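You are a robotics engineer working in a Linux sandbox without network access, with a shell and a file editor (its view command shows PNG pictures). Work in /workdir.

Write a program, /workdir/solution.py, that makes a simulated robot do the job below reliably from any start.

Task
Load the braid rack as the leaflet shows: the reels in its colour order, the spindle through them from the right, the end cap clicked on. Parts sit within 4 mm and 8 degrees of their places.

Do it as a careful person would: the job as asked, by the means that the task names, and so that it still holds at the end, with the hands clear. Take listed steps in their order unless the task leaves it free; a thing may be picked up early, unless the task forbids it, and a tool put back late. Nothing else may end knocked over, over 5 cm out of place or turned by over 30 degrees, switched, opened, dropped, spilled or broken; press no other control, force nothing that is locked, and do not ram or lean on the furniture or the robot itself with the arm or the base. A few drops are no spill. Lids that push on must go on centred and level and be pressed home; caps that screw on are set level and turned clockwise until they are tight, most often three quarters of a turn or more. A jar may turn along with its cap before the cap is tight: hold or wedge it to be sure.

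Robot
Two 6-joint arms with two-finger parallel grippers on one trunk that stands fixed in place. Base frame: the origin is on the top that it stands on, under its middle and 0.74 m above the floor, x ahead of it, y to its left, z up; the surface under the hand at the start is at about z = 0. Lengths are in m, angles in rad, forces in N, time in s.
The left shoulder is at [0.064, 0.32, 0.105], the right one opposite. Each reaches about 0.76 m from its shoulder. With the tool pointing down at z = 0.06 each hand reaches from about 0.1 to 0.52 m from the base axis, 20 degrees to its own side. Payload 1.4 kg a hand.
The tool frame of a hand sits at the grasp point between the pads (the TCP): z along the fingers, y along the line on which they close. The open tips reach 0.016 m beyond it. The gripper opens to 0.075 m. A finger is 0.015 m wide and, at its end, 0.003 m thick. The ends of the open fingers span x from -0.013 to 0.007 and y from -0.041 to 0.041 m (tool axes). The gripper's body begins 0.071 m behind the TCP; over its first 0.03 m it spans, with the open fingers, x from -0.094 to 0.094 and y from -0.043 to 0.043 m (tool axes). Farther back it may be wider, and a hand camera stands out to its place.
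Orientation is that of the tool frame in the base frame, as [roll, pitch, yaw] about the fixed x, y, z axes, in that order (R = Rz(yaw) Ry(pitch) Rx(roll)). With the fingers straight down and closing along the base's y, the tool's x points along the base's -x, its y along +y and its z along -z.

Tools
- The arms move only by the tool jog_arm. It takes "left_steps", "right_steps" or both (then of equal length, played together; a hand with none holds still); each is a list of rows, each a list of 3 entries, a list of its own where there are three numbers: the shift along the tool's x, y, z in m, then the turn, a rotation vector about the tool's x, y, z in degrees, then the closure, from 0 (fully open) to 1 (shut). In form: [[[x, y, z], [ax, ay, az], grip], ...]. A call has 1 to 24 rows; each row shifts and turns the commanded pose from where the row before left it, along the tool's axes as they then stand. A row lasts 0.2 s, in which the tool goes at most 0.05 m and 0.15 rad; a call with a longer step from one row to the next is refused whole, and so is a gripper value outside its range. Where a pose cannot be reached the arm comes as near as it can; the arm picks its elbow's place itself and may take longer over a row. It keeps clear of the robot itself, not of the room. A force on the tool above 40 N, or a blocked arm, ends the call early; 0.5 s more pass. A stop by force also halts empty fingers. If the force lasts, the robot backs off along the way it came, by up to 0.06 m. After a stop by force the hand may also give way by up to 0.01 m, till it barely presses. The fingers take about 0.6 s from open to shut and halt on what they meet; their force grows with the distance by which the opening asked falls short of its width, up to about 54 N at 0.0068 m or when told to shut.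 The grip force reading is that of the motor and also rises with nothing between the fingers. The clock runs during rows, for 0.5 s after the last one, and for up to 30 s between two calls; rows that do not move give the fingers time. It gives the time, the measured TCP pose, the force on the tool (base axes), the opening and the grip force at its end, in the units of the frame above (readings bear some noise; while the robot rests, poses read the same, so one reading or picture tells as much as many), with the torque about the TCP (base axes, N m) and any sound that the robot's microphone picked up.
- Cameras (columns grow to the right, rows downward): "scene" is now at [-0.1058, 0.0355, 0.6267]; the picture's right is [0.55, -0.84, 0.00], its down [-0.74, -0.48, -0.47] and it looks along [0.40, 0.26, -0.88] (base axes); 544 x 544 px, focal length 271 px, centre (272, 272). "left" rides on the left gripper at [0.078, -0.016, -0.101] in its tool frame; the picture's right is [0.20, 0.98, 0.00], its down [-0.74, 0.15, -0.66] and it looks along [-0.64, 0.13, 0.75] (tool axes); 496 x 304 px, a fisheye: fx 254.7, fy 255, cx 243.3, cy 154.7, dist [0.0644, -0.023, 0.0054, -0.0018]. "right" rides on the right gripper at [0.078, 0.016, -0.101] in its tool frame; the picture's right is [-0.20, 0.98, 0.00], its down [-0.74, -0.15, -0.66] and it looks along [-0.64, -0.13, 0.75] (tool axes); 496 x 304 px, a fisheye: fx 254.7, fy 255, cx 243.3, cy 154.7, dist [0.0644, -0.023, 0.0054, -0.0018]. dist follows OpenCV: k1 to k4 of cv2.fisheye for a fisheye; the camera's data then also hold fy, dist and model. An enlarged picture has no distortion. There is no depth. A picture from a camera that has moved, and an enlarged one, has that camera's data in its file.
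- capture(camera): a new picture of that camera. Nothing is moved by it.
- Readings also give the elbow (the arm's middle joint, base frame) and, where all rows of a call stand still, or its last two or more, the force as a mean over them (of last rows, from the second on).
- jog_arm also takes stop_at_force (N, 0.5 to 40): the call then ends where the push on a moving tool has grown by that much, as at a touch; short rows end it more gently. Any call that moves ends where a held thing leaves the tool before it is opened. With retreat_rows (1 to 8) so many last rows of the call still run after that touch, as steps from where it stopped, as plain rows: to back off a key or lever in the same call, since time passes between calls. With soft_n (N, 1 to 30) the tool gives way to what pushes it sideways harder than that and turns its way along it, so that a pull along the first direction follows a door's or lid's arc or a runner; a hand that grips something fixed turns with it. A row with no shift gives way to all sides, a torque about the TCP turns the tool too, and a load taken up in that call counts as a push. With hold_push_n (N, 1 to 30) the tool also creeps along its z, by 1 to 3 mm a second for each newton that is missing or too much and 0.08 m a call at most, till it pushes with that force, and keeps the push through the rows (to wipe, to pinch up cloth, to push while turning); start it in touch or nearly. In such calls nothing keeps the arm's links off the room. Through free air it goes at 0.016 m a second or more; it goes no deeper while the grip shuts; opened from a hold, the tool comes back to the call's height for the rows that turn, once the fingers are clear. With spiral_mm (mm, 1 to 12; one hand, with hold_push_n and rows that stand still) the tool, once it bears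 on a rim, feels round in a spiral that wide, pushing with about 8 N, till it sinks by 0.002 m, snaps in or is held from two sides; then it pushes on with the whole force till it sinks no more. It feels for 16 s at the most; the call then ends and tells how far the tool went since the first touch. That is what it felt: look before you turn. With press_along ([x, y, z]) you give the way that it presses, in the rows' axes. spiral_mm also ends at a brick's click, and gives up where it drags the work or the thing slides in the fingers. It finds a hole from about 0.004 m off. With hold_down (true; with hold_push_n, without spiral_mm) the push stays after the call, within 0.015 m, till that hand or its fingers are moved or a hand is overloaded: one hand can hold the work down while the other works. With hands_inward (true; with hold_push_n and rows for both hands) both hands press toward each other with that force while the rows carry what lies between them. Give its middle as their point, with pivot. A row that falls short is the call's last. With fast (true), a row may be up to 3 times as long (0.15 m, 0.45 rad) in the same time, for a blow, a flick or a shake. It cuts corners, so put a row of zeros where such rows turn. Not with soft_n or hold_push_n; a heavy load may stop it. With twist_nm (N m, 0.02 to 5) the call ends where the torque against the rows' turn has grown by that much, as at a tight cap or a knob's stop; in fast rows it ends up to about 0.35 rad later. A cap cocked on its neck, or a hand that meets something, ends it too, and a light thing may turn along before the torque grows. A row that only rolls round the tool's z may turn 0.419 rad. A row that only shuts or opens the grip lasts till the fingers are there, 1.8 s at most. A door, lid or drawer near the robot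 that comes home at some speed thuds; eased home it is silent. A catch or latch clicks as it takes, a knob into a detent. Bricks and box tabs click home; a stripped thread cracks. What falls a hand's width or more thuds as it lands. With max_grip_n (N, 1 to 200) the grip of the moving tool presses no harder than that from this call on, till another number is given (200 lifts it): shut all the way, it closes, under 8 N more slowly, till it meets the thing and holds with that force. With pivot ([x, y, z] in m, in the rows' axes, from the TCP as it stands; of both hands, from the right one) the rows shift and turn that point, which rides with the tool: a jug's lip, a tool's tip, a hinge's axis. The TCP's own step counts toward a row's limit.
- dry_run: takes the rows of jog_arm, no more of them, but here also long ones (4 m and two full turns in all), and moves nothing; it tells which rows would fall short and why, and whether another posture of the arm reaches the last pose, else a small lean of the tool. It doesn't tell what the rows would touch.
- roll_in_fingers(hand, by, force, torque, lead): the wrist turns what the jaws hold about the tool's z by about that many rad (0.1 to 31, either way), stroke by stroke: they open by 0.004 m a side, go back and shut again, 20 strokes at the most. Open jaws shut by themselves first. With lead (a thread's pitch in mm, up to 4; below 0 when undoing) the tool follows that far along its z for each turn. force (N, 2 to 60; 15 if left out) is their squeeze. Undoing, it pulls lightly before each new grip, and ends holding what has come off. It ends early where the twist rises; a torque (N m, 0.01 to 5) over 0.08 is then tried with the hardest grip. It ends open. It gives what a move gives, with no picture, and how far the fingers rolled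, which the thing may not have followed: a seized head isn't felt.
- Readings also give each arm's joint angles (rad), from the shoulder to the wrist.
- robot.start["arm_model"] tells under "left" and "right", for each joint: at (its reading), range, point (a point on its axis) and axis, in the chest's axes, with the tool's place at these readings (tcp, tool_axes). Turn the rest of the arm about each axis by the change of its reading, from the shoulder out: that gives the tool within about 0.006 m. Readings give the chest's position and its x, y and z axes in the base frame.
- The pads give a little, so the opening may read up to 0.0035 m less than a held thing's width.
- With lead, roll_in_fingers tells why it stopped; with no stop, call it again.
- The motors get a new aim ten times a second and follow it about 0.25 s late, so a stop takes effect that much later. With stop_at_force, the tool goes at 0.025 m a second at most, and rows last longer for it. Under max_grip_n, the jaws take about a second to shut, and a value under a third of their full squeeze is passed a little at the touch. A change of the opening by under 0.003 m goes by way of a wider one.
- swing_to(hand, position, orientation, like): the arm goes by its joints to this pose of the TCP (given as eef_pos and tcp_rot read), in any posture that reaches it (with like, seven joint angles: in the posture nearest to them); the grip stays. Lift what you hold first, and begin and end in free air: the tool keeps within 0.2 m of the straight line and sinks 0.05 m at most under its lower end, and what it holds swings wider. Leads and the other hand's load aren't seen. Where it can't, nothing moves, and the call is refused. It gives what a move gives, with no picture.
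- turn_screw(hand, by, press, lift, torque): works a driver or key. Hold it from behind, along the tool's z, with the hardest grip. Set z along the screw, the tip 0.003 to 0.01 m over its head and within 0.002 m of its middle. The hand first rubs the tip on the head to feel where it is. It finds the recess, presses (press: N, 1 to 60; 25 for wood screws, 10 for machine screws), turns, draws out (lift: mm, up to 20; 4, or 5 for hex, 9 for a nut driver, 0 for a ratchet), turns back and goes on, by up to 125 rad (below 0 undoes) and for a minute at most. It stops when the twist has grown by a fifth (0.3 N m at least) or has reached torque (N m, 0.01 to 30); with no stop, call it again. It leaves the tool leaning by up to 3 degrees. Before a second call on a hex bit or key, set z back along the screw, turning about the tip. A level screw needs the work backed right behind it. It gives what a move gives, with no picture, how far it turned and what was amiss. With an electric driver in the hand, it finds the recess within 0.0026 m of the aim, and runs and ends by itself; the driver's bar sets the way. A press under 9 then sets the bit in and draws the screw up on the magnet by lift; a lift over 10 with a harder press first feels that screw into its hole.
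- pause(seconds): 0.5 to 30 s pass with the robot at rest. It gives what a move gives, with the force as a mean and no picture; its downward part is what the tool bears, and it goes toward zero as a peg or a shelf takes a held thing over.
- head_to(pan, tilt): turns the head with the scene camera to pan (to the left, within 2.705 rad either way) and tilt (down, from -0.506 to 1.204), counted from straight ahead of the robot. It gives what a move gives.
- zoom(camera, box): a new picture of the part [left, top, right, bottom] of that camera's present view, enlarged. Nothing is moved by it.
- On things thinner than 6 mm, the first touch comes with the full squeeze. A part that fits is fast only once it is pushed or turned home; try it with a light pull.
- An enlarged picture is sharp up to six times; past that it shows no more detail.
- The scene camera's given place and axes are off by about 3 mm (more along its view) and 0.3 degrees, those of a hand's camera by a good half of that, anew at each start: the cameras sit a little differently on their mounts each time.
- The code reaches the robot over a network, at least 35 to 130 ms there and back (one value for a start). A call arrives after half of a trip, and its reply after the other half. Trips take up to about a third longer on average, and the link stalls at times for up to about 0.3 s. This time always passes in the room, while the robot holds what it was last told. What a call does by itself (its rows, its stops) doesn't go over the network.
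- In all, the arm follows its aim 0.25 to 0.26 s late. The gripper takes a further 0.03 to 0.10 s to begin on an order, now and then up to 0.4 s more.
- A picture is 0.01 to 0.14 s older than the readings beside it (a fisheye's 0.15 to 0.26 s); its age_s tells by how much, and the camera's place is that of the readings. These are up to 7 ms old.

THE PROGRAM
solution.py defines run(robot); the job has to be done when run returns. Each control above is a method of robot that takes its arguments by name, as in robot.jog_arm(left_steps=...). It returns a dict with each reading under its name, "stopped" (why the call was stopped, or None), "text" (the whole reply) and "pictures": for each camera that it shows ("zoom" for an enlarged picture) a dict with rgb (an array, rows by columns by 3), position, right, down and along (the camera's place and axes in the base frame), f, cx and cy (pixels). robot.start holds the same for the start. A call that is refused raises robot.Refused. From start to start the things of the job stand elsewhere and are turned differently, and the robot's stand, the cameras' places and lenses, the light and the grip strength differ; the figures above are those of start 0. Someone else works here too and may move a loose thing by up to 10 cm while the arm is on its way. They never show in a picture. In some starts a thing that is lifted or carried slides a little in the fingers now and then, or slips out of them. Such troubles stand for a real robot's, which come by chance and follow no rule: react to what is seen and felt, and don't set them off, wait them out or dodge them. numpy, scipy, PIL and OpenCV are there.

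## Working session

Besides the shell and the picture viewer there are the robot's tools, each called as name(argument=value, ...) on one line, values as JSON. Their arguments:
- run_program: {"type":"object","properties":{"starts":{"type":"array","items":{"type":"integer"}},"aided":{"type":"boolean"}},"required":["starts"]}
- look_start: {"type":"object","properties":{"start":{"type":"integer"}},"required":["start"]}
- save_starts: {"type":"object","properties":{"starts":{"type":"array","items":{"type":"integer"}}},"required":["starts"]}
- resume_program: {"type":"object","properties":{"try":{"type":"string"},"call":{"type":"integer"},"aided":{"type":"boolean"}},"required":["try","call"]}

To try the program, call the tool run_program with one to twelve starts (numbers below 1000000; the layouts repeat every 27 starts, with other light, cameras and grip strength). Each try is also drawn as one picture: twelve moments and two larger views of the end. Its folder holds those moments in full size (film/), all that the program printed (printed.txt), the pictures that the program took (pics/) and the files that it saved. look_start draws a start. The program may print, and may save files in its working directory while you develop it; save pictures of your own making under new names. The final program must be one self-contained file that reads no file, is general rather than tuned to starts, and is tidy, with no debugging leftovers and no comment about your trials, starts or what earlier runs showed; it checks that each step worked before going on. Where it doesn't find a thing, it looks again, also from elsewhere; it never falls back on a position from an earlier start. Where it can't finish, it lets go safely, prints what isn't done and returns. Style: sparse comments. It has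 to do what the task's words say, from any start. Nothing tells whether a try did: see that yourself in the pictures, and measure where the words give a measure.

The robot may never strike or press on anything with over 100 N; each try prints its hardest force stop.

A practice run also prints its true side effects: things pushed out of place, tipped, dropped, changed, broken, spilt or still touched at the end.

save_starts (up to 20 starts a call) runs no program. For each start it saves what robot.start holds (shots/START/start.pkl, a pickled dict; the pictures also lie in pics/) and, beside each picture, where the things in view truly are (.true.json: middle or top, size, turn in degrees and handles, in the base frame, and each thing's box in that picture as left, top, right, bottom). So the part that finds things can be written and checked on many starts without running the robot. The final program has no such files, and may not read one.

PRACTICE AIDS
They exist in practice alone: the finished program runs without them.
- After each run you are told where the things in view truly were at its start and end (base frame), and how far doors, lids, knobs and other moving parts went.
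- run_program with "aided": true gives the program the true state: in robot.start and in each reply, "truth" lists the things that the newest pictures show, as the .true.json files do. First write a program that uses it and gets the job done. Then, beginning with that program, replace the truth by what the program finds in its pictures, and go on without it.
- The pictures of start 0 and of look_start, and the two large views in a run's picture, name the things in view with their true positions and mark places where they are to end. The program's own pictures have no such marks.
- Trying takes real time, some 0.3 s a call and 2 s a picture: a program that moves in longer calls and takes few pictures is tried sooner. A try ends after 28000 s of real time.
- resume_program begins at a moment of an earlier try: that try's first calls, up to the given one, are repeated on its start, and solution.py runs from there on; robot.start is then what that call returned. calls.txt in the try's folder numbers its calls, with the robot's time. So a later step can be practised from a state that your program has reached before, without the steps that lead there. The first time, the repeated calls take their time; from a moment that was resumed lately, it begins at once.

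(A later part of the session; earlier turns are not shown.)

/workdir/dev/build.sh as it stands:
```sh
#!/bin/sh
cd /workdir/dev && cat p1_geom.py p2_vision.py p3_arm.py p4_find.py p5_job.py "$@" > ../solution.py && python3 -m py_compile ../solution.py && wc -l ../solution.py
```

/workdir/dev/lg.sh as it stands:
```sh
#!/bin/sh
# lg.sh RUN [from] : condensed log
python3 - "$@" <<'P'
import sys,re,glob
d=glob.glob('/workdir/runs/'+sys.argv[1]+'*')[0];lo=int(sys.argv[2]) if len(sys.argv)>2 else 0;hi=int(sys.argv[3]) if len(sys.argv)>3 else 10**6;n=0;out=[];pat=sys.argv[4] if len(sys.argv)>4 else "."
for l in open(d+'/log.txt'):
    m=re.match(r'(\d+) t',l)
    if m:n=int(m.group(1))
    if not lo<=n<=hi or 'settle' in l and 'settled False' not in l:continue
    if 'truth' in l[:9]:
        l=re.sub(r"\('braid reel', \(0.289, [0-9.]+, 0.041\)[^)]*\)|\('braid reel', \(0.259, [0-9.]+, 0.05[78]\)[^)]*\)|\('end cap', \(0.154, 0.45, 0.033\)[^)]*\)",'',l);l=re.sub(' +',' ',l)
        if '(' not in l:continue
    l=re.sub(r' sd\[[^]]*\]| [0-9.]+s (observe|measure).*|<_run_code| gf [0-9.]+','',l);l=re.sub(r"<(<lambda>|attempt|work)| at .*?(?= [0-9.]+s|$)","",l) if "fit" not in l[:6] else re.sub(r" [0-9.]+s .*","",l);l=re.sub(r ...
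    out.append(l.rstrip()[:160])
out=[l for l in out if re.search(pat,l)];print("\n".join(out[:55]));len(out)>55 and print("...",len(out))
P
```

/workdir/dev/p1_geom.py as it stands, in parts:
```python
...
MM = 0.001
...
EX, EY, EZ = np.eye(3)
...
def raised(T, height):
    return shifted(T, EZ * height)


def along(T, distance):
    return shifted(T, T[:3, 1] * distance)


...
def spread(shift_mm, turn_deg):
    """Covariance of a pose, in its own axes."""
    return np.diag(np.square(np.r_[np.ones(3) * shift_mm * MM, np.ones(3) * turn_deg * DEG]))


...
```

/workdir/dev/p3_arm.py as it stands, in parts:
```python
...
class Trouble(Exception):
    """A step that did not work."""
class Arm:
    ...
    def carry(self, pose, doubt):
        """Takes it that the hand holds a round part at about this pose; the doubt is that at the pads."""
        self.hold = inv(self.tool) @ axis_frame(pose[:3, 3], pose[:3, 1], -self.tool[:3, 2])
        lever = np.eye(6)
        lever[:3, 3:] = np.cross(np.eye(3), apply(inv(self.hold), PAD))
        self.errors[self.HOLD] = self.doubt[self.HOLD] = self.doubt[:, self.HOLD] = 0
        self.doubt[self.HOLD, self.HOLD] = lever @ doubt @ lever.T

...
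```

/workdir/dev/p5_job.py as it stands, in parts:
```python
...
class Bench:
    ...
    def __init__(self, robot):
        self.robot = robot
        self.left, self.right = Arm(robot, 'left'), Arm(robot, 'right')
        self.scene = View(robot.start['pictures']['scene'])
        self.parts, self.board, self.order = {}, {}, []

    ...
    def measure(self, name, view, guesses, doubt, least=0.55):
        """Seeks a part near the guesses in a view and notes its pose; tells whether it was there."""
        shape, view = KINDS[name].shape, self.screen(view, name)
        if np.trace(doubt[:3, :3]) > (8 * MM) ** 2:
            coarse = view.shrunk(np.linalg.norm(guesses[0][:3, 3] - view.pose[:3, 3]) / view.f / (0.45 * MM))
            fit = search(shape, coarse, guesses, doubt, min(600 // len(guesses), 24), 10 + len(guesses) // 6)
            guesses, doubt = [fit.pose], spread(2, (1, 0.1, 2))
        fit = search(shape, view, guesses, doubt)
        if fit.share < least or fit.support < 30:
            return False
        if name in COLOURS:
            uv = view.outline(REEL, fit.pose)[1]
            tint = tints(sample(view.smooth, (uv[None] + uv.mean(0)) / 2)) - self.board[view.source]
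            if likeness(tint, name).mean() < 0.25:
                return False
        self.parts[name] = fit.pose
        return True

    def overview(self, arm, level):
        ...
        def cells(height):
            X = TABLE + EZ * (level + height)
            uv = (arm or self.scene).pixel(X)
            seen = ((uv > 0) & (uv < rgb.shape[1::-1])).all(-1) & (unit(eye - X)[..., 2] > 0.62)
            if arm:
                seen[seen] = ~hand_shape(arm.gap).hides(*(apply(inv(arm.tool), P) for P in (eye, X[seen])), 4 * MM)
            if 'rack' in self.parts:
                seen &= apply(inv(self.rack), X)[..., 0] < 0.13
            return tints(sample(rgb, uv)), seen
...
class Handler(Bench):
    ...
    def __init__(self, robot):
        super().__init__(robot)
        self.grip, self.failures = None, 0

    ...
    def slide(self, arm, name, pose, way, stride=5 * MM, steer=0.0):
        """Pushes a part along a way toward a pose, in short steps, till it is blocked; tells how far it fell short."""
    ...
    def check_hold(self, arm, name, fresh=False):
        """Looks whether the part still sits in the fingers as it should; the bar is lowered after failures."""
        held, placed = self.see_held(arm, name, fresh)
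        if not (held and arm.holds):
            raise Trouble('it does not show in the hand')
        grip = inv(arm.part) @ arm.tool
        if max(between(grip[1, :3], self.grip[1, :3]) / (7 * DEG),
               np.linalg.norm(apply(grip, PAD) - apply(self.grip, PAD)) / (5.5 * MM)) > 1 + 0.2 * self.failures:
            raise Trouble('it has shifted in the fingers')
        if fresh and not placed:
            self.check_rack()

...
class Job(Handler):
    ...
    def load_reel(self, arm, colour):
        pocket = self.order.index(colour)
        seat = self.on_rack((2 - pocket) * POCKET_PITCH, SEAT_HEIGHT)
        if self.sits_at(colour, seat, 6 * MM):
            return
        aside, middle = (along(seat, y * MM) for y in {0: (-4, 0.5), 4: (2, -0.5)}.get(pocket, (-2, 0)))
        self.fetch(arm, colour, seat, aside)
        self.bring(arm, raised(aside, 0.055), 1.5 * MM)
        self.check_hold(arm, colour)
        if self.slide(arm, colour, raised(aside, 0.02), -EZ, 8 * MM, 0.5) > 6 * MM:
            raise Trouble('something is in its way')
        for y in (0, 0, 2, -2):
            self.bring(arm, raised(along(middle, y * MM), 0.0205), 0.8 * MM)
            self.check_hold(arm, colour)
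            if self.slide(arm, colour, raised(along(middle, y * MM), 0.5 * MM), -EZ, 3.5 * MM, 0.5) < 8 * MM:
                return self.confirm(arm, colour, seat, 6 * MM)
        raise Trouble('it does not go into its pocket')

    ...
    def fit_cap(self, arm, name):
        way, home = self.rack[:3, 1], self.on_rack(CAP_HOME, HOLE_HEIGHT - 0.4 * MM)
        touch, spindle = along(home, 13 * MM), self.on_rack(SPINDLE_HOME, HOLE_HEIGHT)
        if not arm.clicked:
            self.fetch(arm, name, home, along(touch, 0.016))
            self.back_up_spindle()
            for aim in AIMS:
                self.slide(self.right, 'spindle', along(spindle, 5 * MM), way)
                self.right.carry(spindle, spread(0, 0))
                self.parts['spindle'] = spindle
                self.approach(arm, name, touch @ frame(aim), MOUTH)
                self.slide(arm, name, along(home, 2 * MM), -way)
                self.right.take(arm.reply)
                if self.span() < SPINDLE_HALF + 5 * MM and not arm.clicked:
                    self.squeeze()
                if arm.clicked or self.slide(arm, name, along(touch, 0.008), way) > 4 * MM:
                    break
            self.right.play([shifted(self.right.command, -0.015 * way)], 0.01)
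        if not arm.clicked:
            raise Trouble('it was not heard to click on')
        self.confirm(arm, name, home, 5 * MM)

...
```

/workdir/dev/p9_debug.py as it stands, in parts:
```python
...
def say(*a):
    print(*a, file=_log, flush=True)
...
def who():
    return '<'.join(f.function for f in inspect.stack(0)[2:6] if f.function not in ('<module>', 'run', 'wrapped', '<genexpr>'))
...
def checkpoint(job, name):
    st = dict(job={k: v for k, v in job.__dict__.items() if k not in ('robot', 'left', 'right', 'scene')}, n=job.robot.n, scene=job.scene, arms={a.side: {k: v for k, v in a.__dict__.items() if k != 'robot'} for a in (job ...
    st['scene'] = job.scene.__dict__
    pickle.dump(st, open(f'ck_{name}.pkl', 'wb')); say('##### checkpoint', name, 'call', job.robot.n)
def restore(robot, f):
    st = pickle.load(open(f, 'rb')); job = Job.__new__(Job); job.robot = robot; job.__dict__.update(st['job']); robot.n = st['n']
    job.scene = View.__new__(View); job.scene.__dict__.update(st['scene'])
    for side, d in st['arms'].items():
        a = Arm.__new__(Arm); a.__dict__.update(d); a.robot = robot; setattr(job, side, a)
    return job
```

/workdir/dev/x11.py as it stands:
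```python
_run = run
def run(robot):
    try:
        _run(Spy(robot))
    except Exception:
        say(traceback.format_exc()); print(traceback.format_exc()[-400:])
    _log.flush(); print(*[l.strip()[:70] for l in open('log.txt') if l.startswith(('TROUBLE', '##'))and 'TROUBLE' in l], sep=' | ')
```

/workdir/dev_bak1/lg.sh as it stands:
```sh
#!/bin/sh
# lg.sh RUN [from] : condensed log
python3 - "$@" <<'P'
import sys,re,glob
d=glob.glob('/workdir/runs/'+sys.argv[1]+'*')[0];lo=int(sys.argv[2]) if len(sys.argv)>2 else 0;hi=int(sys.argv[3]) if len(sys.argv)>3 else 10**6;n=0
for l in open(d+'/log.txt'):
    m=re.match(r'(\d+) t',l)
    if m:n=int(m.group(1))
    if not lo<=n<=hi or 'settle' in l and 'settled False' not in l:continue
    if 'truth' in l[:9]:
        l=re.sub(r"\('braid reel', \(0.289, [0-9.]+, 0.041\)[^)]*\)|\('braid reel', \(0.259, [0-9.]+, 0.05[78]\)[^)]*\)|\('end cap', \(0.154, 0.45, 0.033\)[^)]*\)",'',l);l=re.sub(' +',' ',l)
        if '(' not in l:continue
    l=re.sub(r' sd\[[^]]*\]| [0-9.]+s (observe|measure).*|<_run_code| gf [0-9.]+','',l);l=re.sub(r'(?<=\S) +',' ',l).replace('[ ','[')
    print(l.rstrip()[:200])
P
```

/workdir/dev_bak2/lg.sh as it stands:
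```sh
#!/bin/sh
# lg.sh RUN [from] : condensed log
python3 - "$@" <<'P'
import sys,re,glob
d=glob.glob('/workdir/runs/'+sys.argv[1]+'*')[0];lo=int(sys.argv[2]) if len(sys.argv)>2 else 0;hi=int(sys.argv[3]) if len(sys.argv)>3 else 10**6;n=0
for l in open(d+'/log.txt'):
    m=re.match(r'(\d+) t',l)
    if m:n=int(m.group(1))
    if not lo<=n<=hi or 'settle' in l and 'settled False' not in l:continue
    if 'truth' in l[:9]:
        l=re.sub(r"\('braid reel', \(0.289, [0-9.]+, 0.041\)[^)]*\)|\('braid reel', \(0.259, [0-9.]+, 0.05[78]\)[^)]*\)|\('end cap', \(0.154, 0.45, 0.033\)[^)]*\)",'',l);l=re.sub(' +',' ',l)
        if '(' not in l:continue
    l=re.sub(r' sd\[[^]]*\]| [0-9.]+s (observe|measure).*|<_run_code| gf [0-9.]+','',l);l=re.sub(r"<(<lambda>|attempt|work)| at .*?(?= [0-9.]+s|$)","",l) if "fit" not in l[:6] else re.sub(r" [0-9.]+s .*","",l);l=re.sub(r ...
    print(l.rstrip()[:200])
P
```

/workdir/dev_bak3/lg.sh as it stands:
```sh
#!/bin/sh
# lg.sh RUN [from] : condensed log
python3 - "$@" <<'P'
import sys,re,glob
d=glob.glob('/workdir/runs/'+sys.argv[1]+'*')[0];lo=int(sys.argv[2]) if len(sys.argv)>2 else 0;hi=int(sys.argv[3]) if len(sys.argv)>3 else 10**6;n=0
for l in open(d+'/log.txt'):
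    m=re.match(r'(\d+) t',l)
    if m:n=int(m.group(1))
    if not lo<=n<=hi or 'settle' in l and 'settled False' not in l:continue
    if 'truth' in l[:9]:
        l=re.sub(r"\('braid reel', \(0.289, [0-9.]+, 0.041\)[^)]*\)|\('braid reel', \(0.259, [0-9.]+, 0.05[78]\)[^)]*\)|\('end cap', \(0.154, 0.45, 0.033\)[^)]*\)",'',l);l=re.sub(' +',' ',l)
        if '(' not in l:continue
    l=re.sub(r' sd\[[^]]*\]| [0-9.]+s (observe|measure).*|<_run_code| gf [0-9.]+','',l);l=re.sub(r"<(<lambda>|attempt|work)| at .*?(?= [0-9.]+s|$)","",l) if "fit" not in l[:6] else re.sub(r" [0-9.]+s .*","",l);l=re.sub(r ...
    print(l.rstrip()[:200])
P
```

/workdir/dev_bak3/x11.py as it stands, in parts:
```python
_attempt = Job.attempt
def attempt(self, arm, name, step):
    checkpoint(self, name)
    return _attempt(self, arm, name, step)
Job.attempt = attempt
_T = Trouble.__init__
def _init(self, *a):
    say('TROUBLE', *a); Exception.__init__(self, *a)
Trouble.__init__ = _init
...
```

```bash
cd /workdir; cat dev/p2_vision.py; cat dev/util.py
```

```text
# ---------------------------------------------------------------- fitting shapes to pictures

class View:
    """A picture without distortion, its camera's pose and the things that stand in the way."""

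    def __init__(self, picture, source='scene'):
        self.picture, self.source = picture, source
        self.f, self.centre = picture['f'], np.array([picture['cx'], picture['cy']]) - 0.5
        axes = np.c_[picture['right'], picture['down'], picture['along']]
        self.pose = frame(picture['position'], Rotation.from_matrix(axes).as_matrix())
        self.rgb = np.asarray(picture['rgb'])
        self.size = len(self.rgb)
        self.smooth = cv2.GaussianBlur(self.rgb.astype(np.float32), (0, 0), 0.7)
        self.screens = []
        self._maps = None

    def shrunk(self, factor):
        size = round(self.size * min(factor, 1))
        picture = dict(self.picture, rgb=cv2.resize(self.rgb, (size, size), interpolation=cv2.INTER_AREA))
        view = View(dict(picture, **{k: picture[k] * size / self.size for k in ('f', 'cx', 'cy')}), self.source)
        view.pose, view.screens = self.pose, self.screens
        return view

    def pixel(self, X):
        C = apply(inv(self.pose), X)
        return self.centre + self.f * C[..., :2] / np.maximum(C[..., 2:], 1e-3)

    def ray(self, uv):
        d = (np.asarray(uv, float) - self.centre) / self.f
        return unit(np.concatenate([d, np.ones_like(d[..., :1])], -1) @ self.pose[:3, :3].T)

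    def outline(self, shape, T, border=4):
        """The shape's edge points that show: their places in its frame, their pixels and their normals."""
        eye = apply(inv(T), self.pose[:3, 3])
        P, tangent, seen = shape.edges(eye)
        X = apply(T, P)
        uv = self.pixel(X)
        run = self.pixel(apply(T, P + tangent * 1e-4)) - uv
        depth = (X - self.pose[:3, 3]) @ self.pose[:3, 2]
        seen &= (uv.min(1) > border) & (uv.max(1) < self.size - 1 - border) & (depth > 0.02)
        seen &= np.linalg.norm(run, axis=1) * depth > 0.15e-4 * self.f
        k = np.flatnonzero(seen)
        k = k[~shape.hides(eye, P[k])]
        for other, pose, margin in self.screens:
            back = inv(pose)
            k = k[~other.hides(apply(back, self.pose[:3, 3]), apply(back, X[k]), margin)]
        return P[k], uv[k], unit(run[k]) @ [[0, 1], [-1, 0]]

    def nearest_edges(self, uv, normal, reach):
        """For each point, the distance along its normal to the likeliest edge, and that edge's strength."""
        steps = np.arange(-int(reach) - 3, int(reach) + 4)
        line = uv[:, None] + steps[:, None] * normal[:, None]
        side = (normal @ [[0, 1], [-1, 0]])[:, None]
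        profile = sum(sample(self.smooth, line + s * side) for s in (-3, -1.5, 0, 1.5, 3)) / 5
        level = ndimage.uniform_filter1d(profile.mean(2), 7, axis=1)[:, 1:-1]
        g = contrast(profile[:, 2:] - profile[:, :-2], level)
        left, mid, right = g[:, :-2], g[:, 1:-1], g[:, 2:]
        at = steps[2:-2] + 0.5 * (right - left) / np.maximum(2 * mid - left - right, 1e-6)
        strength = mid ** 2 / (mid ** 2 + 0.07 ** 2)
        merit = np.where((mid >= left) & (mid > right), strength * np.sqrt(mid) * np.exp(-(at / reach) ** 2), 0)
        best = (np.arange(len(uv)), merit.argmax(1))
        found = merit[best] > 0
        return np.where(found, at[best], 0), np.where(found, strength[best], 0)

    def edge_maps(self):
        """Blurred edge strength at half size, for eight directions."""
        if self._maps is None:
            half = cv2.resize(self.smooth, None, fx=0.5, fy=0.5, interpolation=cv2.INTER_AREA)
            gx, gy = (cv2.Sobel(half, cv2.CV_32F, *d) / 4 for d in ((1, 0), (0, 1)))
            level = cv2.blur(half.mean(2), (5, 5))
            g = np.array([contrast(gx * np.cos(a) + gy * np.sin(a), level) for a in np.arange(8) * np.pi / 8])
            top = g.max(0)
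            g = top ** 2 / (top ** 2 + 0.15 ** 2) * (g / (top + 1e-6)) ** 6
            self._maps = [cv2.GaussianBlur(m, (0, 0), 1.2) - 0.7 * cv2.GaussianBlur(m, (0, 0), 6) for m in g]
        return self._maps

    def best_shifts(self, uv, normal, reach, count):
        """The shifts in pixels that lay an outline best on the picture's edges, with their merit."""
        r = int(reach / 2) + 1
        maps = [np.pad(m, r + 1) for m in self.edge_maps()]
        bins = np.round(np.arctan2(normal[:, 1], normal[:, 0]) * 8 / np.pi).astype(int) % 8
        total = np.zeros((2 * r + 1, 2 * r + 1))
        for (u, v), b in zip(np.round((uv - 0.5) / 2).astype(int) + 1, bins):
            total += maps[b][v:v + 2 * r + 1, u:u + 2 * r + 1]
        peaks = np.argwhere(total == ndimage.maximum_filter(total, 5))
        peaks = sorted(peaks, key=lambda p: -total[tuple(p)])[:count]
        return [(total[tuple(p)] / np.sqrt(len(uv) + 20), 2.0 * (p[::-1] - r)) for p in peaks]


def sample(image, uv):
    uv = uv.astype(np.float32)
    return cv2.remap(image, uv[..., 0], uv[..., 1], cv2.INTER_LINEAR, borderMode=cv2.BORDER_REPLICATE)


def contrast(step, level):
    grey = step.mean(-1, keepdims=True)
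    return np.sqrt(grey[..., 0] ** 2 + 2 * np.square(step - grey).sum(-1)) / (level + 40)


class Fit:
    """A shape's pose as a picture shows it; support counts the edge points that were found where they belong."""

    def __init__(self, pose, info, support, points, surprise):
        self.pose, self.info, self.support, self.surprise = pose, info, support, surprise
        self.share = support / max(points, 1)
        self.merit = support * self.share * (1 - min(surprise / 200, 0.5))


def edge_equations(view, shape, T, reach):
    P, uv, normal = view.outline(shape, T)
    if len(P) == 0:
        return np.zeros((0, 6)), np.zeros(0), np.zeros(0)
    gap, strength = view.nearest_edges(uv, normal, reach)
    M = inv(view.pose) @ T
    C = apply(M, P)
    g = np.c_[normal, -(normal * C[:, :2]).sum(1) / C[:, 2]] * view.f / C[:, 2:] @ M[:3, :3]
    return np.c_[g, np.cross(P, g)], gap, strength


def refine(shape, view, T, guess, doubt, reaches=(8, 6, 4, 3, 2.5, 2.5)):
    """Moves a pose from T till the shape's edges lie on the picture's; doubt is the guess's covariance."""
    trust = np.linalg.inv(doubt)
    for reach in reaches:
        J, gap, strength = edge_equations(view, shape, T, reach)
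        pull, x, width = offset(T, guess), np.zeros(6), max(0.3 * reach, 0.7)
        for _ in range(4):
            w = strength / (1 + ((gap - J @ x) / width) ** 2) ** 2 / (2 * width) ** 2
            info = J.T @ (J * w[:, None])
            x = np.linalg.solve(info + trust, J.T @ (w * gap) + trust @ pull)
        T = nudged(T, x)
    support = (strength * np.exp(-0.5 * (gap - J @ x) ** 2)).sum()
    return Fit(T, info, support, len(gap), offset(guess, T) @ trust @ offset(guess, T))


def search(shape, view, guesses, doubt, samples=12, keep=4, kicks=4):
    """The best fit within the doubt of any of the guesses."""
    rng, trials = np.random.default_rng(0), []
    eye, root = view.pose[:3, 3], np.linalg.cholesky(doubt)
    for guess in guesses:
        far = np.linalg.norm(guess[:3, 3] - eye)
        reach = min(4 + 3 * np.sqrt(np.linalg.eigvalsh(doubt[:3, :3])[-1]) * view.f / far, 0.4 * view.size)
        for k in range(samples):
            T = nudged(guess, root @ rng.normal(size=6) * (k > 0))
            T[:3, 3] = eye + unit(guess[:3, 3] - eye) * np.linalg.norm(T[:3, 3] - eye)
            _, uv, normal = view.outline(shape, T)
            for merit, shift in view.best_shifts(uv, normal, reach, 2) if len(uv) >= 12 else ():
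                middle = uv.mean(0)
                trials.append((merit, shifted(T, (view.ray(middle + shift) - view.ray(middle)) * far), guess))
    trials = sorted(trials, key=lambda t: -t[0])[:keep] + [(0, guesses[0], guesses[0])]
    best, guess = max(((refine(shape, view, T, g, doubt), g) for _, T, g in trials), key=lambda f: f[0].merit)
    for _ in range(kicks):
        loose = np.linalg.cholesky(np.linalg.inv(best.info / (best.support + 1) + np.linalg.inv(doubt)))
        fit = refine(shape, view, nudged(best.pose, loose @ rng.normal(size=6)), guess, doubt, (6, 4, 3, 2.5, 2.5))
        best = max(best, fit, key=lambda f: f.merit)
    return best
import json,pickle,glob,sys,os
from PIL import Image
for _f in ('p1_geom','p2_vision','p3_arm'): exec(open(f'/workdir/dev/{_f}.py').read())
np.set_printoptions(precision=2,suppress=True,linewidth=180)
def loadpic(f):
    f=f.replace('.png','');c=json.load(open(f+'.json'));c={k:np.array(v) if isinstance(v,list) else v for k,v in c.items()}
    c['rgb']=np.array(Image.open(f+'.png').convert('RGB'));return c
def draw(view,items,scale=2,gamma=0.8):
    im=cv2.resize((255*(view.rgb/255.)**gamma).astype(np.uint8),None,fx=scale,fy=scale,interpolation=cv2.INTER_CUBIC)
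    for shape,T in items:
        P,uv,n=view.outline(shape,T)
        if not len(P): continue
        gap,st=view.nearest_edges(uv,n,2.5)
        for u,m,g,s in zip(uv,n,gap,st):
            t=np.array([-m[1],m[0]])*1.5;a=((u-t+.5)*scale-.5)*16;b=((u+t+.5)*scale-.5)*16
            cv2.line(im,tuple(a.astype(int).tolist()),tuple(b.astype(int).tolist()),(0,255,255) if abs(g)<1 and s>.3 else (255,0,255),1,cv2.LINE_AA,4)
    return im
def mont(ims,cols,f='/workdir/m.png'):
    h=max(i.shape[0] for i in ims);w=max(i.shape[1] for i in ims);M=np.zeros((h*((len(ims)+cols-1)//cols),w*cols,3),np.uint8)
    for k,i in enumerate(ims): M[h*(k//cols):h*(k//cols)+i.shape[0],w*(k%cols):w*(k%cols)+i.shape[1]]=i
    Image.fromarray(M).save(f)
def sx(x): return np.r_[x[:3]/MM,x[3:]/DEG]
def bundle(build,D,free,views,Ts,reaches,prior=None,sig=3.0,pose_info=None):
    D=dict(D);D0=dict(D);Ts=list(Ts);n=len(free);m=len(views)
    for reach in reaches:
        S=build(D);Sd=[build({**D,k:D[k]+0.01}) for k in free]
        rows=[];gaps=[];sts=[]
        for j,(v,T) in enumerate(zip(views,Ts)):
            J,gap,st=edge_equations(v,S,T,reach);P,uv,nm,k=v.outline(S,T);eye=apply(inv(T),v.pose[:3,3])
            A=np.zeros((len(P),n+6*m));A[:,n+6*j:n+6*j+6]=J
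            for a,s in enumerate(Sd):
                Q=s.edges(eye)[0]
                if len(Q)==len(S.edges(eye)[0]): A[:,a]=((Q[k]-P)*J[:,:3]).sum(1)/0.01
            rows.append(A);gaps.append(gap);sts.append(st)
        A=np.vstack(rows);gap=np.hstack(gaps);st=np.hstack(sts);x=np.zeros(n+6*m);sp=max(.3*reach,.7)
        H0=np.diag(np.r_[[1/sig**2]*n,np.tile([1e4]*3+[200]*3 if pose_info is None else pose_info,m)])
        for _ in range(5):
            w=st/(1+((gap-A@x)/sp)**2)**2/sp**2;H=A.T@(A*w[:,None])+H0;x=np.linalg.solve(H,A.T@(w*gap))
        for a,k in enumerate(free):D[k]+=x[a]
        Ts=[nudged(T,x[n+6*j:n+6*j+6]) for j,T in enumerate(Ts)]
    sd=np.sqrt(np.diag(np.linalg.inv(H)))
    print(' '.join(f'{k}={D[k]:.2f}({sd[a]:.2f})' for a,k in enumerate(free)))
    return D,Ts
SH=dict(rack=RACK,reel=REEL,cap=CAP,spindle=SPINDLE)
def loadfit(d,n):
    p=pickle.load(open(f'/workdir/runs/{d}/fit{n:03d}.pkl','rb'));vs=[]
    for w in p['views']:
        zs=[int(l.split()[0]) for l in open(f'/workdir/runs/{d}/calls.txt') if l.strip().endswith('zoom')];fs=sorted(glob.glob(f'/workdir/runs/{d}/pics/*_zoom.png'),key=lambda f:int(f.split('/')[-1].split('_')[0]))
        v=View(loadpic(fs[zs.index(w['call'])-len(zs)]));v=v.shrunk(w['size']/v.size);v.pose=w['pose'];v.screens=[(SH[s] if s in SH else Shape() if s is None else hand_shape(s),T,m) for s,T,m in w['screens']];vs.append(v)
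    return p,vs
```

```bash
cd /workdir; sed -n 298,312p dev/p5_job.py; ls runs | tail -30; cat runs/029_start108/printed.txt | head -30; ls runs/029_start108 | grep -v ^fit
```

```text
        return choice[0], choice[1], choice[2] is goal

    def clearance(self, arm, tool, name=None):
        """How much higher than this the hand, and the part that it holds, pass over everything."""
        low = apply(tool, hand_points(arm, arm.gap))[:, 2].min()
        if arm.holds and name:
            low = min(low, KINDS[name].shape.heights(tool @ inv(arm.tool) @ arm.part).min())
        top = max(KINDS[n].shape.heights(T).max() for n, T in self.parts.items() if n != name)
        return max(top + 0.012, self.rack[2, 3] + 0.09) - low

    def rise(self, arm, name=None):
        height = self.clearance(arm, arm.tool, name)
        if height > 5 * MM:
            arm.move(raised(arm.tool, height))

019_start7
019_start9
020_start10
020_start11
020_start15
020_start21
020_start4
020_start6
021_start15
021_start21
021_start4
022_start100
022_start101
022_start102
022_start103
022_start104
022_start105
022_start106
022_start107
022_start108
022_start109
022_start110
022_start4
023_start108
024_start100
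025_start100
027_start100
028_start100
029_start107
029_start108

calls.txt
film
film.png
log.txt
pics
printed.txt
solution.py
```

```bash
cd /workdir; cp -r dev dev_bak4; python3 - <<'E'
import re
p='dev/p5_job.py'; s=open(p).read()
def rep(a,b):
    global s
    assert s.count(a)==1,(a,s.count(a)); s=s.replace(a,b)
rep("""                self.slide(self.right, 'spindle', along(spindle, 5 * MM), way)
                self.right.carry(spindle, spread(0, 0))
""","""                self.slide(self.right, 'spindle', along(spindle, 1 * MM), way)
""")
rep("""        if not (held and arm.holds):
            raise Trouble('it does not show in the hand')""","""        if not arm.holds or fresh and not held:
            raise Trouble('it does not show in the hand')""")
rep("fit.support < 30:","fit.support < 50 * least:")
rep("raised(aside, 0.02), -EZ, 8 * MM, 0.5)","raised(aside, 0.022), -EZ, 8 * MM, 0.5)")
rep("X)[..., 0] < 0.13","X)[..., 0] < 0.17")
open(p,'w').write(s)
p='dev/p9_debug.py'; s=open(p).read()
rep("if k not in ('robot', 'left', 'right', 'scene')}","if k not in ('robot', 'left', 'right', 'scene', 'in_hand')}")
rep("job.__dict__.update(st['job']); robot.n = st['n']","job.__dict__.update(st['job']); robot.n = st['n']; job.in_hand = None")
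s+='''_attempt = Job.attempt
def attempt(self, arm, name, step):
    checkpoint(self, name); return _attempt(self, arm, name, step)
Job.attempt = attempt
def _tinit(self, *a):
    Exception.__init__(self, *a); say('TROUBLE', *a, who())
Trouble.__init__ = _tinit
'''
open(p,'w').write(s)
E
dev/build.sh p9_debug.py x11.py
```

```text
1475 ../solution.py
```

run_program(starts=[100,101,102,4,103,104])

```text
start 100: the program ran to its end; ended at 568 s after 344 calls; force stops 0; side effects: none; picture: runs/030_start100/film.png
truly, at the start (base frame, m): braid reel middle [0.289, 0.475, 0.041], turned 145.0 degrees; braid reel middle [0.289, 0.64, 0.041], turned 145.0 degrees; braid reel middle [0.289, 0.42, 0.041], turned 145.0 degrees; braid reel middle [0.289, 0.585, 0.041], turned 145.0 degrees; braid reel middle [0.289, 0.53, 0.041], turned 145.0 degrees; steel spindle middle [0.154, 0.025, 0.037], turned -83.0 degrees; end cap middle [0.154, 0.45, 0.033], turned 90.0 degrees; fabric bolt middle [0.414, -0.31, 0.02], turned -89.0 degrees; fabric bolt middle [0.414, 0.81, 0.02], turned -91.0 degrees; braid board middle [0.239, 0.25, 0.02], turned -90.0 degrees; braid rack middle [0.259, 0.25, 0.046], turned -90.0 degrees
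truly, at the end (base frame, m): braid reel middle [0.258, 0.313, 0.057], turned 0.0 degrees; braid reel middle [0.259, 0.281, 0.057], turned 180.0 degrees; braid reel middle [0.259, 0.251, 0.057], turned 0.0 degrees; braid reel middle [0.259, 0.221, 0.057], turned -179.0 degrees; braid reel middle [0.259, 0.188, 0.057], turned 180.0 degrees; steel spindle middle [0.26, 0.245, 0.057], turned -180.0 degrees; end cap middle [0.259, 0.354, 0.057], turned -180.0 degrees; fabric bolt middle [0.414, -0.31, 0.02], turned -89.0 degrees; braid rack middle [0.259, 0.251, 0.046], turned -90.0 degrees; braid board middle [0.239, 0.25, 0.02], turned -90.0 degrees; braid leaflet middle [0.513, 0.309, 0.133], turned -101.0 degrees; fabric bolt middle [0.414, 0.81, 0.02], turned -91.0 degrees

start 101: the program ran to its end; ended at 290 s after 101 calls; force stops 0; side effects: none; picture: runs/030_start101/film.png
truly, at the start (base frame, m): braid reel middle [0.289, 0.475, 0.041], turned 145.0 degrees; braid reel middle [0.289, 0.64, 0.041], turned 145.0 degrees; braid reel middle [0.289, 0.42, 0.041], turned 145.0 degrees; braid reel middle [0.289, 0.585, 0.041], turned 145.0 degrees; braid reel middle [0.289, 0.53, 0.041], turned 145.0 degrees; steel spindle middle [0.154, 0.025, 0.037], turned -83.0 degrees; end cap middle [0.154, 0.45, 0.033], turned 90.0 degrees; fabric bolt middle [0.414, -0.31, 0.02], turned -89.0 degrees; fabric bolt middle [0.414, 0.81, 0.02], turned -91.0 degrees; braid board middle [0.239, 0.25, 0.02], turned -90.0 degrees; braid rack middle [0.259, 0.25, 0.046], turned -90.0 degrees
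truly, at the end (base frame, m): braid reel middle [0.292, 0.487, 0.041], turned 77.0 degrees; braid reel middle [0.289, 0.64, 0.041], turned 83.0 degrees; braid reel middle [0.289, 0.42, 0.041], turned 1.0 degrees; braid reel middle [0.289, 0.585, 0.041], turned 90.0 degrees; braid reel middle [0.289, 0.53, 0.041], turned 180.0 degrees; steel spindle middle [0.154, 0.025, 0.037], turned -88.0 degrees; end cap middle [0.154, 0.45, 0.033], turned 90.0 degrees; fabric bolt middle [0.414, -0.31, 0.02], turned -89.0 degrees; braid rack middle [0.259, 0.25, 0.046], turned -90.0 degrees; braid board middle [0.239, 0.25, 0.02], turned -90.0 degrees; braid leaflet middle [0.555, 0.265, 0.133], turned -92.0 degrees; fabric bolt middle [0.414, 0.81, 0.02], turned -91.0 degrees
Not done: red reel, yellow reel, green reel, blue reel, pink reel, spindle, cap (red: a move ended early: stopped in row 5 (left hand): the force on the tool changed by as much as was asked; the commanded pose now lies on the row's line, as far along as the tool got)
TROUBLE a move ended early: stopped in row 6 (left hand): the held thi | TROUBLE a move ended early: stopped in row 4 (left hand): the force on | TROUBLE a move ended early: stopped in row 6 (left hand): the force on | TROUBLE a move ended early: stopped in row 5 (left hand): the force on | TROUBLE a move ended early: stopped in row 5 (left hand): the force on | TROUBLE a move ended early: stopped in row 5 (left hand): the force on | TROUBLE a move ended early: stopped in row 5 (left hand): the force on | TROUBLE a move ended early: stopped in row 5 (left hand): the force on | TROUBLE red: a move ended early: stopped in row 5 (left hand): the for

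start 102: the program ran to its end; ended at 688 s after 434 calls; force stops 0; side effects: none; picture: runs/030_start102/film.png
truly, at the start (base frame, m): braid reel middle [0.289, 0.475, 0.041], turned 145.0 degrees; braid reel middle [0.289, 0.64, 0.041], turned 145.0 degrees; braid reel middle [0.289, 0.42, 0.041], turned 145.0 degrees; braid reel middle [0.289, 0.585, 0.041], turned 145.0 degrees; braid reel middle [0.289, 0.53, 0.041], turned 145.0 degrees; steel spindle middle [0.154, 0.025, 0.037], turned -83.0 degrees; end cap middle [0.154, 0.45, 0.033], turned 90.0 degrees; fabric bolt middle [0.414, -0.31, 0.02], turned -89.0 degrees; fabric bolt middle [0.414, 0.81, 0.02], turned -91.0 degrees; braid board middle [0.239, 0.25, 0.02], turned -90.0 degrees; braid rack middle [0.259, 0.25, 0.046], turned -90.0 degrees
truly, at the end (base frame, m): braid reel middle [0.26, 0.313, 0.057], turned 180.0 degrees; braid reel middle [0.26, 0.282, 0.057], turned 179.0 degrees; braid reel middle [0.26, 0.252, 0.057], turned 178.0 degrees; braid reel middle [0.26, 0.22, 0.057], turned -168.0 degrees; braid reel middle [0.26, 0.189, 0.057], turned -165.0 degrees; steel spindle middle [0.26, 0.245, 0.057], turned 0.0 degrees; end cap middle [0.26, 0.354, 0.057], turned 4.0 degrees; fabric bolt middle [0.414, -0.31, 0.02], turned -89.0 degrees; braid rack middle [0.26, 0.251, 0.046], turned -90.0 degrees; braid board middle [0.239, 0.25, 0.02], turned -90.0 degrees; fabric bolt middle [0.414, 0.81, 0.02], turned -91.0 degrees; braid leaflet middle [0.554, 0.244, 0.133], turned -87.0 degrees
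TROUBLE it has shifted in the fingers check_hold<check_hold<fetch<load

start 4: the program ran to its end; ended at 590 s after 361 calls; force stops 0; side effects: none; picture: runs/030_start4/film.png
truly, at the start (base frame, m): braid reel middle [0.289, 0.475, 0.041], turned 145.0 degrees; braid reel middle [0.289, 0.64, 0.041], turned 145.0 degrees; braid reel middle [0.289, 0.42, 0.041], turned 145.0 degrees; braid reel middle [0.289, 0.585, 0.041], turned 145.0 degrees; braid reel middle [0.289, 0.53, 0.041], turned 145.0 degrees; steel spindle middle [0.154, 0.025, 0.037], turned -83.0 degrees; end cap middle [0.154, 0.45, 0.033], turned 90.0 degrees; fabric bolt middle [0.414, -0.31, 0.02], turned -89.0 degrees; braid board middle [0.239, 0.25, 0.02], turned -90.0 degrees; braid rack middle [0.259, 0.25, 0.046], turned -90.0 degrees; braid leaflet middle [0.529, 0.125, 0.133], turned -85.0 degrees; fabric bolt middle [0.414, 0.81, 0.02], turned -91.0 degrees
truly, at the end (base frame, m): braid reel middle [0.26, 0.314, 0.057], turned -180.0 degrees; braid reel middle [0.26, 0.281, 0.057], turned -180.0 degrees; braid reel middle [0.26, 0.251, 0.057], turned -180.0 degrees; braid reel middle [0.26, 0.22, 0.057], turned -180.0 degrees; braid reel middle [0.26, 0.188, 0.057], turned -180.0 degrees; steel spindle middle [0.261, 0.244, 0.057], turned -180.0 degrees; end cap middle [0.261, 0.353, 0.057], turned 180.0 degrees; fabric bolt middle [0.414, -0.31, 0.02], turned -89.0 degrees; braid rack middle [0.26, 0.251, 0.046], turned -90.0 degrees; braid board middle [0.239, 0.25, 0.02], turned -90.0 degrees; fabric bolt middle [0.414, 0.81, 0.02], turned -91.0 degrees; braid leaflet middle [0.529, 0.125, 0.133], turned -85.0 degrees

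start 103: the program ran to its end; ended at 696 s after 413 calls; force stops 0; side effects: none; picture: runs/030_start103/film.png
truly, at the start (base frame, m): braid reel middle [0.289, 0.475, 0.041], turned 145.0 degrees; braid reel middle [0.289, 0.64, 0.041], turned 145.0 degrees; braid reel middle [0.289, 0.42, 0.041], turned 145.0 degrees; braid reel middle [0.289, 0.585, 0.041], turned 145.0 degrees; braid reel middle [0.289, 0.53, 0.041], turned 145.0 degrees; steel spindle middle [0.154, 0.025, 0.037], turned -83.0 degrees; end cap middle [0.154, 0.45, 0.033], turned 90.0 degrees; fabric bolt middle [0.414, -0.31, 0.02], turned -89.0 degrees; fabric bolt middle [0.414, 0.81, 0.02], turned -91.0 degrees; braid board middle [0.239, 0.25, 0.02], turned -90.0 degrees; braid rack middle [0.259, 0.25, 0.046], turned -90.0 degrees
truly, at the end (base frame, m): braid reel middle [0.259, 0.314, 0.057], turned -180.0 degrees; braid reel middle [0.259, 0.283, 0.057], turned 180.0 degrees; braid reel middle [0.259, 0.252, 0.057], turned 180.0 degrees; braid reel middle [0.259, 0.221, 0.057], turned -180.0 degrees; braid reel middle [0.259, 0.188, 0.057], turned 180.0 degrees; steel spindle middle [0.259, 0.246, 0.057], turned -180.0 degrees; end cap middle [0.259, 0.354, 0.057], turned 2.0 degrees; fabric bolt middle [0.414, -0.31, 0.02], turned -89.0 degrees; braid rack middle [0.259, 0.251, 0.046], turned -90.0 degrees; braid board middle [0.239, 0.25, 0.02], turned -90.0 degrees; braid leaflet middle [0.529, 0.249, 0.133], turned -78.0 degrees; fabric bolt middle [0.414, 0.81, 0.02], turned -91.0 degrees
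TROUBLE it has shifted in the fingers check_hold<check_hold<fetch<load | TROUBLE a move ended early: stopped in row 6 (left hand): the held thi | TROUBLE it lies badly fetch<load_reel<attempt<attempt | TROUBLE a move ended early: out of reach follow<play<play<travel

start 104: the program ran to its end; ended at 650 s after 407 calls; force stops 0; side effects: none; picture: runs/030_start104/film.png
truly, at the start (base frame, m): braid reel middle [0.289, 0.475, 0.041], turned 145.0 degrees; braid reel middle [0.289, 0.64, 0.041], turned 145.0 degrees; braid reel middle [0.289, 0.42, 0.041], turned 145.0 degrees; braid reel middle [0.289, 0.585, 0.041], turned 145.0 degrees; braid reel middle [0.289, 0.53, 0.041], turned 145.0 degrees; steel spindle middle [0.154, 0.025, 0.037], turned -83.0 degrees; end cap middle [0.154, 0.45, 0.033], turned 90.0 degrees; fabric bolt middle [0.414, -0.31, 0.02], turned -89.0 degrees; fabric bolt middle [0.414, 0.81, 0.02], turned -91.0 degrees
truly, at the end (base frame, m): braid reel middle [0.259, 0.314, 0.057], turned -179.0 degrees; braid reel middle [0.259, 0.283, 0.057], turned -179.0 degrees; braid reel middle [0.259, 0.252, 0.057], turned 0.0 degrees; braid reel middle [0.26, 0.22, 0.057], turned 0.0 degrees; braid reel middle [0.26, 0.19, 0.057], turned -180.0 degrees; steel spindle middle [0.259, 0.246, 0.057], turned -180.0 degrees; end cap middle [0.258, 0.355, 0.057], turned 180.0 degrees; fabric bolt middle [0.414, -0.31, 0.02], turned -89.0 degrees; braid rack middle [0.259, 0.251, 0.046], turned -90.0 degrees; braid board middle [0.239, 0.25, 0.02], turned -90.0 degrees; fabric bolt middle [0.414, 0.81, 0.02], turned -91.0 degrees; braid leaflet middle [0.524, 0.237, 0.133], turned -92.0 degrees
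```

```bash
cd /workdir; dev/lg.sh 030_start101 20 70
```

```text
30 t79.3 l travel<survey tcp[279.1 451.2 132.8] lag[2.8 -0.3 0.6][-0.1 -0.6 -0.8] F[-0.7 -1.5 -0.4] gap 75.1
  fit029 reel call31 share 0.86 sup 124 chi 0 d[-0.6 2.5 -1.8 -0.1 0.1 0. ] at [280.7 479.4 39.1] ax[0.4 0.1]
  fit030 reel call33 share 0.86 sup 103 chi 1 d[10.4 1.5 2.3 -0.1 -0.1 90.8] at [279.5 585.6 41.1] ax[0.8 -0.1]
  fit031 reel call33 share 0.84 sup 99 chi 0 d[-0. -0.1 0.1 -0. -0. -0.1] at [279.5 585.5 41.2] ax[0.7 -0.1]
  fit032 cap call34 share 0.77 sup 87 chi 0 d[-1.6 -3.5 0.4 0.1 0.1 90.7] at [144.5 451.6 29.2] ax[0.7 0.1]
  fit033 cap call34 share 0.73 sup 82 chi 0 d[0.3 -0.2 0.5 -0.1 0. 0.1] at [144.8 451.5 29.6] ax[0.8 0. ]
35 t92.6 l travel<survey tcp[281.7 574.3 133.4] lag[1. -2.7 -0.3][-0.8 0.1 -0.6] F[-0.8 -1.4 -1.2] gap 75.1
  fit034 reel call36 share 0.90 sup 129 chi 0 d[0.6 1.4 -0. 0.3 -0.1 -0.7] at [280. 586.9 41.2] ax[0. 0.1]
  fit035 reel call38 share 0.82 sup 115 chi 1 d[10.9 2. 2.4 0.5 0.5 90.8] at [280. 643.1 41.2] ax[0.8 0.7]
  fit036 reel call38 share 0.79 sup 110 chi 0 d[0. -0.1 0. -0.1 -0. -0.1] at [280. 643. 41.2] ax[0.7 0.6]
##### checkpoint red call 38
  PLAN cost 1.9 of 2398 in 0.8s grip [0. -4. 0.] z [0. 40.7 -91.4] x [0. -91.4 -40.7] [np.float64(0.2), 0, 0, 0]
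39 t102.4 l travel<go_over<pick<fetch tcp[279.2 463.4 116.9] lag[1.7 2.5 0.4][1. -0.6 0.8] F[1.5 0.2 0.3] gap 75.1
  fit037 reel call40 share 0.84 sup 109 chi 0 d[0.3 2.7 -0.4 -0. 0. 0.4] at [281.7 479.6 40.5] ax[0.7 0.2]
  fit038 reel call40 share 0.81 sup 105 chi 0 d[-0.1 0.1 -0.1 -0. 0. -0.1] at [281.6 479.6 40.4] ax[0.7 0.1]
41 t107.2 l move<pick<fetch<load_reel tcp[281.1 467.1 74.1] lag[0.9 2.1 -1.4][0.7 -0.3 0.8] F[0.2 -0.8 0.2] gap 75.1 {'stop_at_force': 18}
  fit039 reel call43 share 0.78 sup 81 chi 2 d[-1.3 -2.3 -0.7 -0.2 -0. -0.2] at [280.4 477.3 39.7] ax[0.5 -0. ]
44 t110.8 l move<pick<fetch<load_reel tcp[278.4 466.4 48.8] lag[1.8 1.3 -1.9][0.2 -0.3 0. ] F[0.1 -0.5 0. ] gap 75.1 {'stop_at_force': 18}
46 t113.8 l set_grip<pick<fetch<load_reel tcp[280.4 468.2 46.1] lag[1.3 0.4 -0.5][0.1 -0.1 -0.1] F[1.5 0.2 2.7] gap 52.7 {'max_grip_n': 30}
  !! 47 stopped in row 6 (left hand): the held thing left the tool; the commanded pose is now the measured one ['stopped in row 6 (left hand): the held thing le
TROUBLE a move ended early: stopped in row 6 (left hand): the held thing left the tool; the commanded pose is now the measured one follow<play<play<move
48 t116.6 l move<rise<go_over<fetch tcp[282.6 470.3 132.6] lag[0.1 -0.1 0.5][0. 0. 0.] F[-0.8 -0.9 -1.2] gap 0.0 STOPPED
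49 t117.6 l let_go tcp[282.7 470.4 132.7] lag[0. -0.2 0.4][0. 0. 0.] F[-1.2 -0.4 -1. ] gap 0.0
50 t118.7 l set_grip<release<let_go tcp[282.9 470.5 133. ] lag[-0.2 -0.3 0.1][-0. 0.1 -0. ] F[-0.4 -0.6 0.2] gap 22.1
  fit040 reel call51 share 0.35 sup 49 chi 7 d[3.7 15. 11.7 -6.3 -0. 1.6] at [283.9 492.4 51.4] ax[2.1 -6.3]
  fit041 reel call51 share 0.26 sup 36 chi 1 d[0.3 1.6 -0. 0.1 -0. -0.2] at [284.2 493.9 51.2] ax[1.9 -6.2]
  fit042 reel call53 share 0.62 sup 92 chi 1 d[-2.5 -5.8 3. -22.2 -1.2 -4.4] at [284.2 488.5 41.8] ax[-94.9 -22.1]
  fit043 reel call53 share 0.62 sup 92 chi 0 d[0.2 -0.1 0.1 0. -0. -0.1] at [284.2 488.3 41.9] ax[-95. -22.1]
  PLAN cost 14.6 of 2226 in 15.6s grip [0. 0. 0.] z [0. 25.9 -96.6] x [0. -96.6 -25.9] [np.float64(4.0), np.float64(6.6), 0, 0]
54 t151.3 l travel<go_over<pick<fetch tcp[280.3 481.4 126.8] lag[0.6 1.4 1.4][0.9 0.3 -0.3] F[0.2 0. 1.3] gap 75.1
  fit044 reel call55 share 0.75 sup 93 chi 0 d[-3.1 -2.1 -0.4 -0.2 -0. -0.3] at [282.3 491.5 42.2] ax[-95.4 -22.3]
  fit045 reel call55 share 0.72 sup 89 chi 1 d[-0.5 0.3 -0.7 0.9 -0. -0.4] at [282.4 492. 41.4] ax[-95.7 -21.4]
  !! 56 stopped in row 4 (left hand): the force on the tool changed by as much as was asked; the commanded pose now lies on the row's line, as far along as the 
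TROUBLE a move ended early: stopped in row 4 (left hand): the force on the tool changed by as much as was asked; the commanded pose now lies on the row's line, 
57 t157.5 l move<pick<fetch<load_reel tcp[273.9 486.4 99.1] lag[-0.2 -0. -0.4][-0. -0.1 -0. ] F[0.3 -0.7 1. ] gap 75.0 {'stop_at_force': 18} STOPPED
58 t158.5 l let_go tcp[273.5 486.3 99. ] lag[-0.2 -0. -0.4][-0. -0.1 -0. ] F[0.9 -0.6 1.2] gap 75.0
59 t159.9 l move<rise<release<let_go tcp[274.9 487.1 147.7] lag[-0.4 -1. 0.9][-0.1 0.4 -0.1] F[0.1 1. -0.9] gap 75.0
  fit046 reel call60 share 0.74 sup 75 chi 0 d[1.1 -1.6 0.6 -0.7 -0. 0.8] at [281. 491.1 42.6] ax[-94.9 -22.1]
  fit047 reel call60 share 0.68 sup 71 chi 0 d[0.1 -0.2 0.2 0.1 0. 0.2] at [280.9 491. 42.9] ax[-94.7 -22. ]
  PLAN cost 12.9 of 2226 in 7.3s grip [0. 1. 0.] z [0. 20.8 -97.8] x [0. -97.8 -20.8] [np.float64(4.1), np.float64(4.5), 0, 0]
61 t170.3 l travel<go_over<pick<fetch tcp[279.1 487.7 148.9] lag[0.4 -1.4 -2.1][-0.9 -0.2 0.3] F[-1.6 -0.6 -0.9] gap 75.0
  fit048 reel call62 share 0.74 sup 87 chi 0 d[-2.2 0.6 -0.1 0.8 -0. -1. ] at [281.7 493.2 42.5] ax[-95.7 -21.1]
  fit049 reel call62 share 0.71 sup 83 chi 0 d[-0.1 0.1 -0.1 -0.1 -0. 0.2] at [281.7 493.3 42.4] ax[-95.5 -21.2]
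  !! 63 stopped in row 6 (left hand): the force on the tool changed by as much as was asked; the commanded pose now lies on the row's line, as far along as the 
TROUBLE a move ended early: stopped in row 6 (left hand): the force on the tool changed by as much as was asked; the commanded pose now lies on the row's line, 
64 t177.4 l move<pick<fetch<load_reel tcp[271. 487.8 100.2] lag[-0.1 0. -0.4][-0.1 0. 0.1] F[-0.5 -0.3 1.5] gap 74.8 {'stop_at_force': 18} STOPPED
65 t178.4 l let_go tcp[271. 487.9 100.3] lag[-0.1 -0.1 -0.5][-0.1 0. 0.1] F[-1.3 0.5 0.7] gap 74.8
66 t179.8 l move<rise<release<let_go tcp[273.6 488.1 146. ] lag[-1.7 -0.5 2.3][-0.1 0.1 0. ] F[-0.9 -0.3 -1.9] gap 74.9
  fit050 reel call67 share 0.77 sup 66 chi 0 d[1.9 -0.8 -1. -0.1 0. -0.5] at [280.4 491.5 41.8] ax[-96.1 -21.3]
  fit051 reel call67 share 0.72 sup 62 chi 0 d[0.1 -0.1 0.1 -0.1 0. 0.1] at [280.4 491.4 42. ] ax[-95.9 -21.4]
  PLAN cost 12.7 of 2240 in 7.3s grip [0. 0. 0.] z [0. 15.6 -98.8] x [0. -98.8 -15.6] [np.float64(4.1), np.float64(4.6), 0, 0]
68 t189.5 l travel<go_over<pick<fetch tcp[279.1 488.4 147.7] lag[-0.9 -2. -1. ][-0.7 0.1 0.4] F[-1.2 -0.2 -1.1] gap 74.9
  fit052 reel call69 share 0.75 sup 90 chi 0 d[0.6 0.1 -0.9 -0.1 0. -0.2] at [280.1 490.8 41.1] ax[-96.2 -21.5]
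  fit053 reel call69 share 0.72 sup 85 chi 0 d[-0.1 0. -0. -0.1 -0. 0.3] at [280.1 490.9 41. ] ax[-95.9 -21.6]
  !! 70 stopped in row 5 (left hand): the force on the tool changed by as much as was asked; the commanded pose now lies on the row's line, as far along as the 
... 56
```

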